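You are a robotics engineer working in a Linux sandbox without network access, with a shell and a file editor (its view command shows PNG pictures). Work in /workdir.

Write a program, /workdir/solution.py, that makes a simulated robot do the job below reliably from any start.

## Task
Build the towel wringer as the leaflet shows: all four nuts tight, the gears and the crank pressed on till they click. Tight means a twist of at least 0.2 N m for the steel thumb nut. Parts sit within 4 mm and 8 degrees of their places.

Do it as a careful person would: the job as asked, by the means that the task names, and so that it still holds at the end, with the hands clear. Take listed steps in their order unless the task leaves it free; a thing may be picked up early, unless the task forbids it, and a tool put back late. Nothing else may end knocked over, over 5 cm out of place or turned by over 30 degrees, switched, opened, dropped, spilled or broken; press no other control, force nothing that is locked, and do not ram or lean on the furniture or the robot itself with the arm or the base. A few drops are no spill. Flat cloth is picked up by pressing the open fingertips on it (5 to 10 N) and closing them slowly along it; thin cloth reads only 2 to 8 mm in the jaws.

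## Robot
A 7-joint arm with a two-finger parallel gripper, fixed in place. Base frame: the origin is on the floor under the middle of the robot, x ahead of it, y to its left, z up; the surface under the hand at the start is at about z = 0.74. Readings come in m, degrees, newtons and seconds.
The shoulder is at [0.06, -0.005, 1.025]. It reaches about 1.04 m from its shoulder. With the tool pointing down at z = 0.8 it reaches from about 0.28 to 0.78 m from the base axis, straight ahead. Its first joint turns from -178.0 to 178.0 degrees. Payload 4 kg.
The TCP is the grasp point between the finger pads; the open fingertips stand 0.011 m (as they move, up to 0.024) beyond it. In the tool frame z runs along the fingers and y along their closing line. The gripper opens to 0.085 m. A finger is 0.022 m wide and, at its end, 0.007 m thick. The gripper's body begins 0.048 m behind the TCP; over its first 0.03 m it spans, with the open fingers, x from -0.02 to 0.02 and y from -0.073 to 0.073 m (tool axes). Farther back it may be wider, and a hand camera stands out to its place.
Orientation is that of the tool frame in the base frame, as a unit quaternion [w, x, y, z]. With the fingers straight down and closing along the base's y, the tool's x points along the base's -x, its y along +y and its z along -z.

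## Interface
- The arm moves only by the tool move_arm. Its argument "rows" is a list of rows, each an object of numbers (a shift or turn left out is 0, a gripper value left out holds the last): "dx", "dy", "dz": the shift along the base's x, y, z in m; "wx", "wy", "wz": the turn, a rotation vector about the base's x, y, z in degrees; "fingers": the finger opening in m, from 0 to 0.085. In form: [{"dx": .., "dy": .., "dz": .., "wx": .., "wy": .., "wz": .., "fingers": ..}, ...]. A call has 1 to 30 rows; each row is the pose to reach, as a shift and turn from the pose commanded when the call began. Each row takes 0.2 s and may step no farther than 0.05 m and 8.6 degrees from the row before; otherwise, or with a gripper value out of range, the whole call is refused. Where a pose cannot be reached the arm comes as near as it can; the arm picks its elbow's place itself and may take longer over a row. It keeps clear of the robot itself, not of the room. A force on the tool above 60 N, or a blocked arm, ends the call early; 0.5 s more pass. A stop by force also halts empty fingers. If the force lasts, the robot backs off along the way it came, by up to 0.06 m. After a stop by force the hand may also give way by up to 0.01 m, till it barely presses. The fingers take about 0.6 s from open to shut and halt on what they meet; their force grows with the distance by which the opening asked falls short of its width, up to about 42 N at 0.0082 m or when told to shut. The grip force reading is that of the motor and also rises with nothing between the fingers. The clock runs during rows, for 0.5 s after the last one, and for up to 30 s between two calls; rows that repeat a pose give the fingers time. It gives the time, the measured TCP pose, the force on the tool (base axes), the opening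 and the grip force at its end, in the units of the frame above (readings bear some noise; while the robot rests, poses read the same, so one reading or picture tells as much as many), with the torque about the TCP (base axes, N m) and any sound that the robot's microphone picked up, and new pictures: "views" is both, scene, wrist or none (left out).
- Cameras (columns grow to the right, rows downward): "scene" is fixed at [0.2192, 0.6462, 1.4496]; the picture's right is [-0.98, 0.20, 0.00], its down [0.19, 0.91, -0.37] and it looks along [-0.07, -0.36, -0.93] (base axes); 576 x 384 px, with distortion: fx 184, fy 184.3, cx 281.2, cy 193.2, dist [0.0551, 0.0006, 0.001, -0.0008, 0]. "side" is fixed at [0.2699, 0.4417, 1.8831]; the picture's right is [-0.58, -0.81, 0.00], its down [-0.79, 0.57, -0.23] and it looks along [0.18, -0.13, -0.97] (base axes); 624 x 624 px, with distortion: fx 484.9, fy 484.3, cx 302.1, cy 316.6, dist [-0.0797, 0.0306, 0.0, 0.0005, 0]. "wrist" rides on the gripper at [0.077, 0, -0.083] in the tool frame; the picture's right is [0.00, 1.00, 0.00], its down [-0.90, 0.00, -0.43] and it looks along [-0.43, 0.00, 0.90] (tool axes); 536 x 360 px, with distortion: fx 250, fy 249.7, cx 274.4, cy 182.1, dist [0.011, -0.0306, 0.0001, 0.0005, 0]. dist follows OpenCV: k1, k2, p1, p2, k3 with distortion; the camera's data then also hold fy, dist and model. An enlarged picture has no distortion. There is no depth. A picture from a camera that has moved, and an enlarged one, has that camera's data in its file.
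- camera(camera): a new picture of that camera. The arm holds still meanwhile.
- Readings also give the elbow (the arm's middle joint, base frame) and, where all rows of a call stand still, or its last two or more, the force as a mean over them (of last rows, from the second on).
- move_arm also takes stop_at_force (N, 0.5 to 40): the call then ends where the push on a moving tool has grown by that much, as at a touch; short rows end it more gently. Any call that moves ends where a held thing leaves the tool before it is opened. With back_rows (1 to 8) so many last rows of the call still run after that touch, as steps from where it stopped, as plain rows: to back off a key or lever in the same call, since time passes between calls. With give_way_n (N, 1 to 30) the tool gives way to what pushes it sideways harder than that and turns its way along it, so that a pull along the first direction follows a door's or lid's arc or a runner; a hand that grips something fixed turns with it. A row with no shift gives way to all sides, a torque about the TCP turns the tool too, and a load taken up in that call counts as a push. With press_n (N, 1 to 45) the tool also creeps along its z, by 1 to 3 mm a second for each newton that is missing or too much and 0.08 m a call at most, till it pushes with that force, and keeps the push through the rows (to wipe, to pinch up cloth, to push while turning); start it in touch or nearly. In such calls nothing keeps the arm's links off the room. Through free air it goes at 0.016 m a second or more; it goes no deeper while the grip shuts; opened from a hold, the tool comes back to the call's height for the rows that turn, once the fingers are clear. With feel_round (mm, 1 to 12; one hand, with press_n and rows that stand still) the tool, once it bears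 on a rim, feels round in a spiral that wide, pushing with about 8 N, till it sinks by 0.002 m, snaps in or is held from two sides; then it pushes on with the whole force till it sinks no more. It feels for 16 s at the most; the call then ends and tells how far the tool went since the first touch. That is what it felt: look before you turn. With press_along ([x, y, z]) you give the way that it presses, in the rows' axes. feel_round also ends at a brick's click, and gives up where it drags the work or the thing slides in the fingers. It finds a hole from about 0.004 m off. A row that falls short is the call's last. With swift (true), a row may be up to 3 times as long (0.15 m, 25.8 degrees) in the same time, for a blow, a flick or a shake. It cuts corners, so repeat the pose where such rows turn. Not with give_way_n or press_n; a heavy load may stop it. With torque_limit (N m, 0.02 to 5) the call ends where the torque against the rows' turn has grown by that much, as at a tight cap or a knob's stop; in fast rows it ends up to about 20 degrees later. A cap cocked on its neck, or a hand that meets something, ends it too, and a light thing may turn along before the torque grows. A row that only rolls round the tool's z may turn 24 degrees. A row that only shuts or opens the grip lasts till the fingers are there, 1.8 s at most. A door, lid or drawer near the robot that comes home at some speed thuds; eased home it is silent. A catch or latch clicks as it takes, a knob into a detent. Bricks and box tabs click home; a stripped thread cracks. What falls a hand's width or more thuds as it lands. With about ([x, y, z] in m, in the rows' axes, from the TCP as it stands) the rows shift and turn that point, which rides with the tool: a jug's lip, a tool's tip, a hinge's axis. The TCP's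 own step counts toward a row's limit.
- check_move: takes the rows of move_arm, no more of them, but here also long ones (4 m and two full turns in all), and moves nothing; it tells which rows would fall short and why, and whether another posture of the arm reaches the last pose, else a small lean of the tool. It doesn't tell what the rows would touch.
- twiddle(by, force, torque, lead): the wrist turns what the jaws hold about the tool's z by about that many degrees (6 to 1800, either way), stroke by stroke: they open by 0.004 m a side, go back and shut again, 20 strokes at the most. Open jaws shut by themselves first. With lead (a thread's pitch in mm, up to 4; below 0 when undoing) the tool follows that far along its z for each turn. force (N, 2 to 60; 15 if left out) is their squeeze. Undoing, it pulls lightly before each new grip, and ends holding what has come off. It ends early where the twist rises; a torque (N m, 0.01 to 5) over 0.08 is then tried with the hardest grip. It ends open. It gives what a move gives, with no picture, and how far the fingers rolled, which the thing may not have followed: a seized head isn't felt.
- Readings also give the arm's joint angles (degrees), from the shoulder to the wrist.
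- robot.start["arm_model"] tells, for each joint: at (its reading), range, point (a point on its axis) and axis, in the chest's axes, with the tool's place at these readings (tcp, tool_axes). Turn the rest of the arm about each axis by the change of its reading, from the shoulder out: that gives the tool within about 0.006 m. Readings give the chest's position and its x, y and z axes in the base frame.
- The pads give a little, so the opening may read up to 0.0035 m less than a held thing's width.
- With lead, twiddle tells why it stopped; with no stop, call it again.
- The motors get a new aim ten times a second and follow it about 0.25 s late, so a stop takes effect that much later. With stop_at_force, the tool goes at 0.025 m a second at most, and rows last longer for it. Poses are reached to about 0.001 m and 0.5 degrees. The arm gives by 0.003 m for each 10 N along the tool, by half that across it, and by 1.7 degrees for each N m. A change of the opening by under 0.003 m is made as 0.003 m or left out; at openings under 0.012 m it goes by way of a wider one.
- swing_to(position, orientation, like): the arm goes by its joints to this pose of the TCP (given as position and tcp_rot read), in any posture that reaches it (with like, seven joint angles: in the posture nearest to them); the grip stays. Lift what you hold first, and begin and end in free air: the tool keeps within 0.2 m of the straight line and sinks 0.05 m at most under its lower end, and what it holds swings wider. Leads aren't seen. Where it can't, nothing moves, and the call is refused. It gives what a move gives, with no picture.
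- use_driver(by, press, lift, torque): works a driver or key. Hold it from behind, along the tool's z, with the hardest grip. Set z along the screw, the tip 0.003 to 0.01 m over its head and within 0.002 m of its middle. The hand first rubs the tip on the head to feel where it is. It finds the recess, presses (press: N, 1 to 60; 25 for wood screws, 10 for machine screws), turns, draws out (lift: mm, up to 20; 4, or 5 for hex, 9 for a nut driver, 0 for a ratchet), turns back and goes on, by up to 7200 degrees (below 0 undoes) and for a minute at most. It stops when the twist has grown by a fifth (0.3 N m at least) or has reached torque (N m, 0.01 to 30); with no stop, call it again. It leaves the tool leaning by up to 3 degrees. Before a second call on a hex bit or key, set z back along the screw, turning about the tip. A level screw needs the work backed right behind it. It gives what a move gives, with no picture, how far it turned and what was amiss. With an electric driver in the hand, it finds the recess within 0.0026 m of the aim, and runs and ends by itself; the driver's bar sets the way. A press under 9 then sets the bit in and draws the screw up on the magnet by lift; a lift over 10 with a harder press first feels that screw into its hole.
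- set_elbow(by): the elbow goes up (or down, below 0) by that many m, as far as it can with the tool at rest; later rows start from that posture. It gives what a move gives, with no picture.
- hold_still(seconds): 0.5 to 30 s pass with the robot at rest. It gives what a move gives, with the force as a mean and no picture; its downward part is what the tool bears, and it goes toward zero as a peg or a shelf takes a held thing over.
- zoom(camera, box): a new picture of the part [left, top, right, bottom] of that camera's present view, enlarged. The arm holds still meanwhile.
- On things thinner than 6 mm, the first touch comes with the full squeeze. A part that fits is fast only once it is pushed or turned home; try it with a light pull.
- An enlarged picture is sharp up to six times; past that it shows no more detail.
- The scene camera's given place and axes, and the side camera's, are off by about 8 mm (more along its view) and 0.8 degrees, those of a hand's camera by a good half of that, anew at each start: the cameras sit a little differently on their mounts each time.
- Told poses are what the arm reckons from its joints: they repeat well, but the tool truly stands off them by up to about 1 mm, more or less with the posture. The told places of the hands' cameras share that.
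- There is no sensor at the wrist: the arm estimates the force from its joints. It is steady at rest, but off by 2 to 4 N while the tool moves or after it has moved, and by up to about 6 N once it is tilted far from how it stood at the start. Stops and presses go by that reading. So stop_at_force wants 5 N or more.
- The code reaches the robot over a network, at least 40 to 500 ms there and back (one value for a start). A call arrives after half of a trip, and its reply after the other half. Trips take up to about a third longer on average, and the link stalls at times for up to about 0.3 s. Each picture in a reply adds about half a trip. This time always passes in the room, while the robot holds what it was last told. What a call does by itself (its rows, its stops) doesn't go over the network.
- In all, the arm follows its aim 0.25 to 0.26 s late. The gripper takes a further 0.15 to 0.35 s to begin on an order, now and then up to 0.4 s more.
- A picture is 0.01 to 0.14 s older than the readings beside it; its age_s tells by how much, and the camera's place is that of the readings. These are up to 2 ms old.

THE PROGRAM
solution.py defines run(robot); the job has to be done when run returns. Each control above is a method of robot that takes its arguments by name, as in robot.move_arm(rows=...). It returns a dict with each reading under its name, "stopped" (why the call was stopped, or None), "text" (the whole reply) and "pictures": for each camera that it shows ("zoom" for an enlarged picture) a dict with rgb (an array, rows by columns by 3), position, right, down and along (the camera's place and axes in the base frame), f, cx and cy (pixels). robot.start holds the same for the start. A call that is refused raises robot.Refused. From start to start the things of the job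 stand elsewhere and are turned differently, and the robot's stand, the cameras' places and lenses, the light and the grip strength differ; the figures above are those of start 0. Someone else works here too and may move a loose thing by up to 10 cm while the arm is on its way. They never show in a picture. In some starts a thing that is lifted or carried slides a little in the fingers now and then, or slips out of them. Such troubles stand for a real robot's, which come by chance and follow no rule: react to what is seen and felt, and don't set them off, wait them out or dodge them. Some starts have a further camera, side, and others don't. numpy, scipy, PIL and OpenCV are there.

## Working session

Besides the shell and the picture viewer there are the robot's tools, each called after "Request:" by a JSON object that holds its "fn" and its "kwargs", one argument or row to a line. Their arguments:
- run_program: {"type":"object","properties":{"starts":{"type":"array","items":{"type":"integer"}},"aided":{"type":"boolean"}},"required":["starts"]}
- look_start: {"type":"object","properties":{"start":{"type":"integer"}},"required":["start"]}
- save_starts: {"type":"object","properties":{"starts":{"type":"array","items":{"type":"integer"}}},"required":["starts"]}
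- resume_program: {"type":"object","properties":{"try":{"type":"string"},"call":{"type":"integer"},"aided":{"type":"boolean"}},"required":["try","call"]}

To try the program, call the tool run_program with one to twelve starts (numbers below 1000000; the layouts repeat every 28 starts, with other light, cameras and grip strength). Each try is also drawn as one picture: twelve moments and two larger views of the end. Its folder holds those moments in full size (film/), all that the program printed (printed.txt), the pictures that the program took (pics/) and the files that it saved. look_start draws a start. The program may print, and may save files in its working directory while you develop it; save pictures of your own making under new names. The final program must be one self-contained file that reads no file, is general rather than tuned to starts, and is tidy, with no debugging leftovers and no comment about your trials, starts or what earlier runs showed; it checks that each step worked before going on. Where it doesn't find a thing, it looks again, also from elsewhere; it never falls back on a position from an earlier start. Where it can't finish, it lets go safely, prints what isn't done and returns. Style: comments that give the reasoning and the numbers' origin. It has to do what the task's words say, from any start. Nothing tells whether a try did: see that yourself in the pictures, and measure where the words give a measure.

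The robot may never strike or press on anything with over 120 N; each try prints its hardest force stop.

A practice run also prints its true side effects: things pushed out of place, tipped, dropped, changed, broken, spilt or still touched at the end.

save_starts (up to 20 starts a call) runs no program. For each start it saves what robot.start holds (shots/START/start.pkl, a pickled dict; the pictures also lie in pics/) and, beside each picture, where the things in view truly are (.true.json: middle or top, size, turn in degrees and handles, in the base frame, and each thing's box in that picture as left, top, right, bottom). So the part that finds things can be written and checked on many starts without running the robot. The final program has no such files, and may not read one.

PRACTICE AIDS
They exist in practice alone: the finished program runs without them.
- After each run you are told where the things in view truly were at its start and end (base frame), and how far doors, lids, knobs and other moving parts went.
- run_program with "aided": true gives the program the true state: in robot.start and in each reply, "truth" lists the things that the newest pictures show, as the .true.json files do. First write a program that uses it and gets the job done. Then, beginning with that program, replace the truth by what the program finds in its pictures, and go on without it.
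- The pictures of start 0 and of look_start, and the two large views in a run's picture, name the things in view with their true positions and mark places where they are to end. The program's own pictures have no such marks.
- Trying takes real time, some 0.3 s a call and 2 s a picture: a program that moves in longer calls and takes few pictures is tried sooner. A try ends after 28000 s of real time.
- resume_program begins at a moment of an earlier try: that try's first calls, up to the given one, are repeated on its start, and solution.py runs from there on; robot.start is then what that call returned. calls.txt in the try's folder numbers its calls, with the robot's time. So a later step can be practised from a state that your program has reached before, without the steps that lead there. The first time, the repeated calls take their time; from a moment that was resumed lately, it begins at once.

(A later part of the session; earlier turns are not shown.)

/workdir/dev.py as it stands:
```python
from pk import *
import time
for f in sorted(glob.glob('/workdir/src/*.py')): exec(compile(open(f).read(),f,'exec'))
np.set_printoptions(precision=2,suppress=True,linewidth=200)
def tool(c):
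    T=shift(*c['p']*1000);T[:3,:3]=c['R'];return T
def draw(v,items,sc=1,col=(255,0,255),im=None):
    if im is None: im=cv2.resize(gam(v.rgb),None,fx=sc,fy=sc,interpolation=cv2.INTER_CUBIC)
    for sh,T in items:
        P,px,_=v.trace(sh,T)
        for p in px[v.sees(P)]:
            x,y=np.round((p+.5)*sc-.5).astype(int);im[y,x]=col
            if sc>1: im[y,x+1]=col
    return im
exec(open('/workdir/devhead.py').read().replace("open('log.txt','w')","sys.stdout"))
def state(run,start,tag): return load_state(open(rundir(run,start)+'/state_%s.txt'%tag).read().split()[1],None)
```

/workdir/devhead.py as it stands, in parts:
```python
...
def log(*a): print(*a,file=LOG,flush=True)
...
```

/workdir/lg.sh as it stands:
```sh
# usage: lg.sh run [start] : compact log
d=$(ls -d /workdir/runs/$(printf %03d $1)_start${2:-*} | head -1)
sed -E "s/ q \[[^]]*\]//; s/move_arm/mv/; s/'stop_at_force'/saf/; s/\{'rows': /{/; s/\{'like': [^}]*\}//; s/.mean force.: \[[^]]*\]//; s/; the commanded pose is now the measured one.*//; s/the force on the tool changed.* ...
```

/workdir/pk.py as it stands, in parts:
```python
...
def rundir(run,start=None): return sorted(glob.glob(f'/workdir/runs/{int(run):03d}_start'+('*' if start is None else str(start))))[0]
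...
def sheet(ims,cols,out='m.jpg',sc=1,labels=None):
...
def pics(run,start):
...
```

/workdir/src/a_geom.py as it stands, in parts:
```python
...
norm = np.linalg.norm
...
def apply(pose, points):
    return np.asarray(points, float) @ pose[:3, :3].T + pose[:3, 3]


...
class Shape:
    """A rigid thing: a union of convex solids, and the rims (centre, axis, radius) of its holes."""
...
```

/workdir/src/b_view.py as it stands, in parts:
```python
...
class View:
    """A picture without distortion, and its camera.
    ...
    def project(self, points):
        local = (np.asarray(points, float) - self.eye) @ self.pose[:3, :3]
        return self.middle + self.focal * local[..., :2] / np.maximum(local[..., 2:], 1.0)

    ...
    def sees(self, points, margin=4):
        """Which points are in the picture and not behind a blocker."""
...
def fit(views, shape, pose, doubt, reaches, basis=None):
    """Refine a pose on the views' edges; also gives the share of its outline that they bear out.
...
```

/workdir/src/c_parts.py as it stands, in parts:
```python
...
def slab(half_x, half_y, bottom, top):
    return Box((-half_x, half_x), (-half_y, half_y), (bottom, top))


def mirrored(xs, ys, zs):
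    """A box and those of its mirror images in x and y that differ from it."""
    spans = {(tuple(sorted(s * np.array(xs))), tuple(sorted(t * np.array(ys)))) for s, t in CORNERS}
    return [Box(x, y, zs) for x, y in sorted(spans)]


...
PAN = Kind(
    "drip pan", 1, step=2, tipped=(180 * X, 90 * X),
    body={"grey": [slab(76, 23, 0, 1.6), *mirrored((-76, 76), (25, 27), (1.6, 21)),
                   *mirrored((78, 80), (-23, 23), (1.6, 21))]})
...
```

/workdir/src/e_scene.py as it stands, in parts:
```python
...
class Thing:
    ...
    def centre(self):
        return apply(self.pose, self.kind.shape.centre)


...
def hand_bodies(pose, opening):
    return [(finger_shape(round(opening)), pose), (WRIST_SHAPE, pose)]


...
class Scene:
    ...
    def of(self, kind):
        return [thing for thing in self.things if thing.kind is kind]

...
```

```bash
cd /workdir && W=260 sh lg.sh 30 6 | sed -n '270,311p' | grep -v " pic " | grep -v "^feel"; W=260 sh lg.sh 30 3 | sed -n '196,213p' | grep -v " pic " | grep -v "^feel"; W=260 sh lg.sh 30 6 | sed -n '868,918p' | grep -v " pic " | grep -v "^feel"
```

```text
slide [ -28.13 -164.21 -0.01] [ 0. -0. 50.] []
 #160 mv {1} t 403.1 [549. 177.5 808.4] F [1.3, -0.8, -1.2] w 85.1 0.1 {}
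route 1 250.0
 #161 mv {11} t 406.1 [548.5 177.8 990. ] F [0.7, -1.0, -0.3] w 85.1 0.0 
 #162 swing_to t 409.1 [303.8 479.8 990. ] F [-0.6, -1.4, 0.0] w 85.1 0.0 
 #163 mv {3, saf: 15} t 411.1 [303.5 479. 963.7] F [-0.7, -1.5, -0.9] w 85.1 0.2 
frame [-0.32 -0.03] [0.03] 0.67 672
 #165 mv {4, saf: 15} t 414.3 [303. 478.9 918.3] F [0.0, -1.8, -0.1] w 85.1 0.0 
 #166 mv {9, saf: 7} t 416.8 [303.3 478.9 904.2] F [0.7, -1.1, -0.5] w 85.1 0.1 
 #167 mv {1} t 418.7 [303.4 478.8 904. ] F [2.5, -2.0, -0.5] w 72.0 35.8 {}
 #168 mv {30} t 425.4 [244.2 421.3 902.1] F [10.5, 9.2, -1.0] w 72.0 35.3 
 #169 mv {30} t 429.6 [201. 382.2 903.8] F [0.2, -1.1, 0.6] w 61.6 0.1 stopped in row 18: the held thing left the tool
 #170 mv {1} t 431.7 [200.8 382.3 903.9] F [0.0, -1.1, 0.7] w 85.1 0.0 {}
 #171 mv {6, saf: 15} t 435.6 [201.1 381.9 974. ] F [0.9, -2.3, -0.7] w 85.1 0.0 
 #172 mv {12, saf: 15} t 443.0 [ 160.1 497.8 1077.3] F [1.3, -0.4, 0.3] w 85.1 0.1 
 #174 mv {10} t 446.1 [ 382. 392.6 1076.5] F [0.7, -2.5, 0.6] w 85.1 0.0 
frame again [24.27 20.3 0. ] [ 0. -0. -0.27] 0.5633800640569927
slide [ 58.08 -82.02 -0. ] [-0. -0. 50.] []
 #176 mv {14, saf: 15} t 461.1 [224.7 403.1 963.7] F [0.2, -1.7, -1.0] w 85.1 0.1 
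frame [-0.28 -0.16] [-0.06] 0.66 672
 #178 mv {4, saf: 15} t 464.3 [224.7 403.1 918.5] F [0.0, -1.4, 0.6] w 85.1 0.0 
 #179 mv {9, saf: 7} t 466.9 [224.7 403.4 904. ] F [-0.1, -1.1, 0.6] w 85.1 0.0 
 #180 mv {1} t 468.8 [225. 403. 903.5] F [1.1, -2.5, 0.8] w 72.0 35.4 {}
 #181 mv {30} t 475.6 [194. 349.7 902.8] F [-5.4, 4.4, -1.3] w 72.0 35.5 
 #182 mv {30} t 482.3 [260.8 299. 902.6] F [-13.8, -11.9, 3.2] w 72.0 35.8 
 #183 mv {30} t 489.0 [343.4 282. 901.4] F [-11.8, -14.8, 0.3] w 72.0 36.4 
 #184 mv {6} t 491.0 [354.9 281.7 901.4] F [-10.5, -15.6, -1.4] w 72.0 35.3 {}
 #185 mv {1} t 493.2 [354.9 281.8 901.6] F [0.1, -1.3, -1.1] w 85.1 0.1 {}
 #186 mv {6, saf: 15} t 496.9 [361.5 289.2 973.7] F [0.9, -1.0, -1.5] w 85.1 0.1 
route 1 233.86836484253274
 #187 swing_to t 500.2 [ 254.9 457. 1079. ] F [0.5, -1.5, 0.1] w 85.1 0.0 
 #189 mv {10} t 503.2 [ 447.5 310.2 1078.8] F [1.0, -2.6, -0.5] w 85.1 0.1 
frame again [0.97 2.63 0. ] [ 0. -0. 0.36] 0.5801669259983865
== checkpoint handy call 190 real 486
frame [-0.23 0.5 ] [0.09] 0.63 667
 #116 mv {5, saf: 15} t 283.1 [ 577.6 -184.7 919. ] F [-1.3, 0.1, 1.3] w 85.2 0.1 
 #117 mv {9, saf: 7} t 285.8 [ 577.8 -185.1 904.2] F [-0.3, 0.5, 0.2] w 85.2 0.1 
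 #118 mv {1} t 287.7 [ 577.8 -185.4 904.7] F [-0.6, -2.5, 0.2] w 72.0 35.6 {}
 #119 mv {30} t 294.6 [ 508.4 -142.8 902.5] F [10.7, -8.2, -1.2] w 72.0 35.0 
 #120 mv {30} t 301.4 [498.6 -80.4 901.9] F [-12.9, 1.0, 0.7] w 72.0 34.8 
 #121 mv {13} t 304.9 [521.1 -57.2 902.1] F [-11.4, 5.6, 0.5] w 72.0 34.8 {}
 #122 mv {1} t 306.9 [521.5 -56.9 902.3] F [-1.4, 0.8, -0.2] w 85.2 0.2 {}
 #123 mv {6, saf: 15} t 310.8 [528. -62.1 974.7] F [-1.0, 0.9, -0.2] w 85.2 0.0 
route 1 234.10915437192705
 #124 swing_to t 314.0 [ 586.1 -7.4 1073.9] F [0.0, 1.1, 0.1] w 85.2 0.1 
 #126 mv {10} t 317.4 [ 521.6 -254.1 1074.6] F [1.1, 0.9, -0.5] w 85.2 0.1 
frame again [ 9.81 -8.93 0. ] [0. 0. 0.26] 0.6021734774116593
== checkpoint handy call 127 real 300
 #519 mv {3, saf: 15} t 1181.0 [383.2 282.3 973. ] F [-0.1, -1.6, -0.3] w 25.5 36.2 
 #520 mv {10, saf: 7} t 1183.8 [383.3 282.2 965. ] F [0.9, -0.9, 0.8] w 25.5 36.0 
 #521 mv {5, saf: 7} t 1185.5 [383.2 282.7 962.2] F [1.5, -0.9, 3.1] w 24.4 35.8 
slid to 5.6 of 4.5
 #522 mv {1} t 1186.9 [383.1 282.9 961. ] F [1.7, -0.7, 0.6] w 33.3 0.0 {}
 #523 mv {6} t 1189.1 [383.2 283.1 961.4] F [0.0, -2.5, 0.6] w 33.3 0.1 
 #525 mv {11} t 1192.8 [383.7 282.6 961.4] F [-0.1, -0.8, -0.8] w 33.3 0.1 
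nut at [ 0.16 -0.31 5.71] 0.7033416524200404
 #527 mv {4} t 1194.8 [383.5 282.8 961. ] F [0.3, -2.1, -1.1] w 33.3 0.0 
 #528 mv {2, saf: 15} t 1195.9 [382.6 282.4 960.1] F [0.5, -1.7, -0.8] w 33.3 0.1 
 #529 mv {14, 'torque_limit': 0.45} t 1200.8 [382.8 282.4 959.7] F [1.7, -2.5, -0.3] w 24.1 35.3 
 #530 mv {14} t 1205.8 [383.1 282.8 959.9] F [0.3, -2.4, -0.4] w 33.9 0.1 
 #531 mv {2, saf: 15} t 1206.9 [383. 282.8 960.2] F [0.3, -2.4, -0.4] w 33.9 0.2 
 #532 mv {14, 'torque_limit': 0.45} t 1212.0 [382.8 282.6 959.8] F [1.1, -4.7, -0.2] w 24.1 36.0 
 #533 mv {14} t 1216.8 [383.4 282.1 959.7] F [1.2, -2.1, -0.1] w 33.9 0.1 
 #534 mv {2, saf: 15} t 1218.0 [383.3 282.1 959. ] F [1.2, -1.8, 0.2] w 33.9 0.2 
 #535 mv {14, 'torque_limit': 0.45} t 1222.9 [383. 283.1 958.2] F [-0.4, -0.9, -1.0] w 24.1 35.2 
 #536 mv {14} t 1227.9 [383.3 281.9 958.7] F [0.9, -1.7, -0.7] w 33.9 0.0 
 #537 mv {2, saf: 15} t 1229.0 [383.2 282.2 957.9] F [0.8, -1.2, -0.4] w 33.9 0.0 
 #538 mv {14, 'torque_limit': 0.45} t 1233.9 [382.9 282.7 957.3] F [0.8, -5.2, -1.4] w 24.1 35.5 
 #539 mv {14} t 1238.8 [383. 282.2 957.5] F [0.1, -2.7, -0.6] w 33.9 0.0 
 #540 mv {2, saf: 15} t 1240.0 [383. 282.2 957.7] F [0.1, -2.7, -0.6] w 33.9 0.2 
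 #541 mv {14, 'torque_limit': 0.45} t 1244.9 [382.9 282.5 957.3] F [0.9, -3.5, -0.7] w 24.1 35.4 
 #542 mv {14} t 1249.8 [383.4 282.2 956.8] F [0.1, -1.6, -0.5] w 33.9 0.0 
 #543 mv {2, saf: 15} t 1250.9 [383.2 282.3 957. ] F [0.3, -1.6, -0.5] w 33.9 0.0 
 #544 mv {14, 'torque_limit': 0.45} t 1255.8 [383. 282.8 956. ] F [-0.4, -2.8, -0.2] w 24.1 35.4 
 #545 mv {14} t 1260.7 [382.9 283. 956.7] F [-0.6, -1.8, -1.5] w 33.9 0.2 
 #546 mv {2, saf: 15} t 1261.8 [382.6 282.8 955.4] F [-0.4, -2.1, -1.0] w 33.9 0.0 
 #547 mv {14, 'torque_limit': 0.45} t 1266.8 [382.7 282.4 955. ] F [1.1, -3.7, 0.7] w 24.1 35.6 
 #548 mv {14} t 1271.7 [382.8 282.6 955.9] F [1.3, -1.5, -0.6] w 33.9 0.1 
 #549 mv {2, saf: 15} t 1272.8 [382.7 282.5 955. ] F [1.1, -1.6, -0.6] w 33.9 0.1 
 #550 mv {14, 'torque_limit': 0.45} t 1278.3 [382.8 282.4 954.6] F [1.9, -4.5, 0.4] w 24.1 35.3 
 #551 mv {14} t 1283.1 [383.3 282.7 955.2] F [0.2, -0.8, -1.7] w 33.9 0.0 
 #552 mv {2, saf: 15} t 1284.3 [383.2 282.5 955.6] F [0.3, -0.9, -1.4] w 33.9 0.1 
 #553 mv {14, 'torque_limit': 0.45} t 1287.4 [382.8 282.4 954.8] F [0.6, -2.5, 1.0] w 24.9 36.1 stopped in row 6: the torque grew by the amount asked
 #554 mv {4} t 1289.2 [383.3 282.1 955.3] F [1.1, -2.0, -0.7] w 34.7 0.0 
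 #555 mv {2, saf: 15} t 1290.3 [382.9 282.2 955.1] F [1.1, -1.7, -0.6] w 34.7 0.1 
 #556 twiddle {'by': 360, 'torque': 0.3, 'lead': 1.0} t 1303.7 [382.7 282.9 955. ] F [0.5, -1.7, -1.1] w 39.2 0.0 the twist at the wrist rose to the torque asked for {, 'fingers rolled': 22.0, 'strokes': 2}
 #557 mv {9} t 1307.0 [382.9 283. 954.9] F [-1.0, -1.8, -0.8] w 34.4 0.1 
 #558 mv {2, saf: 15} t 1308.1 [383. 282.9 955. ] F [-1.1, -1.6, -0.7] w 34.4 0.1 
 #559 mv {3} t 1309.5 [383. 282.9 955. ] F [-1.1, -1.6, -0.7] w 34.4 0.1 
 #561 mv {11} t 1313.2 [383. 282.1 955.2] F [0.7, -0.8, -0.1] w 34.4 0.1 
nut at [ 0.25 -0.05 -0.17] 0.7241554758307117
 #563 mv {3, saf: 15} t 1315.7 [382.8 282.1 986. ] F [-1.5, -2.0, -0.8] w 34.4 0.3 
== checkpoint s12 call 563 real 1244
```

```bash
cd /workdir && cat > t.py <<'E'
exec(open('dev.py').read())
data=[]
for run,s in((30,25),(30,6),(30,3),(29,3),(29,6),(29,25),(26,0),(26,1),(26,2),(27,7),(27,9),(28,17),(28,21)):
    P=pics(run,s);w=state(run,s,'survey');pan=w.scene.of(PAN)[0]
    L=open(rundir(run,s)+'/log.txt').read().split('\n')
    idx=[int(L[i-1].split()[-1]) for i,l in enumerate(L) if l.startswith('close_up drip') and ' pic ' in L[i-1]]
    vs=[]
    for i in idx:
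        c=P[i];t=[t for t in c['truth'] if 'pan' in t['name']]
        if t and abs(t[0]['centre'][2]-.751)<.002 and norm(np.array(t[0]['centre'])*1000-pan.centre)<5:
            v=View(c,w.mount,w.white);v.hand=hand_bodies(tool(c),c['width']*1000)[:1]
            if v.sees(pan.centre[None]).all():vs.append(v)
    data.append((vs,pan.pose));print(run,s,len(vs))
def mk(p):
    fx,fy,fz,ox,oy,ix,iy,top,rx,ry=p
    return Shape([slab(fx,fy,0,fz),*mirrored((-rx,rx),(iy,oy),(fz,top)),*mirrored((ix,ox),(-ry,ry),(fz,top))],step=2)
def score(p,free=0):
    sh=mk(p);r=[fit(vs,sh,T,(2,2,3 if free else .01,.01,.01,1),(2,1.2,.8)) for vs,T in data if vs]
    if free: print([round(a[0][2,3]-T[2,3],1) for a,(vs,T) in zip(r,[d for d in data if d[0]])])
    return np.mean([a[1] for a in r])
p=np.array([76,23,1.6,80,27,78,25,21,76,23.]);print(score(p),score(p,1))
p=np.array([76,23,1.6,80,27.5,78,25,21.5,75,22.]);best=score(p);print(best)
for st in(1,.5,.25):
    for k in(0,1,2,3,4,5,6):
        for sg in(1,-1):
            while 1:
                q=p.copy();q[k]+=sg*st
                if q[2]<.5 or q[6]>q[4]-.5 or q[5]>q[3]-.5:break
                v=score(q)
                if v>best+.001:best,p=v,q
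                else:break
    print(p,best)
score(p,1)
E
time python t.py
```

```text
30 25 3
30 6 3
30 3 3
29 3 6
29 6 3
29 25 3
26 0 1
26 1 1
26 2 1
27 7 6
27 9 3
28 17 1
28 21 1
[np.float64(1.7), np.float64(0.4), np.float64(1.6), np.float64(-1.7), np.float64(-0.5), np.float64(1.1), np.float64(-1.7), np.float64(2.1), np.float64(-2.0), np.float64(-2.2), np.float64(0.1), np.float64(-1.6), np.float64(-0.7)]
0.4579685938959189 0.4817662812354101
0.4346987205771029
[76.  22.   1.6 79.  25.5 78.  25.  21.5 75.  22. ] 0.48635473118597766
[76.  22.   1.6 78.5 25.5 78.  25.  21.5 75.  22. ] 0.4974662354931061
[75.75 22.    1.6  78.5  25.5  78.   25.   21.5  75.   22.  ] 0.49935585530805204
[np.float64(1.8), np.float64(0.6), np.float64(2.0), np.float64(2.9), np.float64(0.7), np.float64(0.7), np.float64(0.0), np.float64(1.0), np.float64(2.1), np.float64(-4.0), np.float64(5.3), np.float64(0.5), np.float64(0.9)]
real	0m25.407s
user	0m23.248s
sys	0m0.256s
```

```bash
cd /workdir && python - <<'E'
s=open('t.py').read();s=s[:s.index('def score')]
s+='''
ims=[]
for k in(0,1,2,9):
    vs,T=data[k];v=vs[1];a=draw(v,[(PAN.shape,T)],3);b=cv2.resize(gam(v.rgb),None,fx=3,fy=3,interpolation=cv2.INTER_CUBIC)
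    ends=v.project(apply(T,[(70,0,20),(-70,0,20)]));c=(ends[np.argmin(ends[:,1])]*3).astype(int)
    y=max(0,c[1]-120);x=max(0,c[0]-290)
    ims+=[a[y:y+300,x:x+580],b[y:y+300,x:x+580]]
sheet(ims,2)
'''
open('t.py','w').write(s)
E
python t.py >/dev/null
```

```text
(no output)
```

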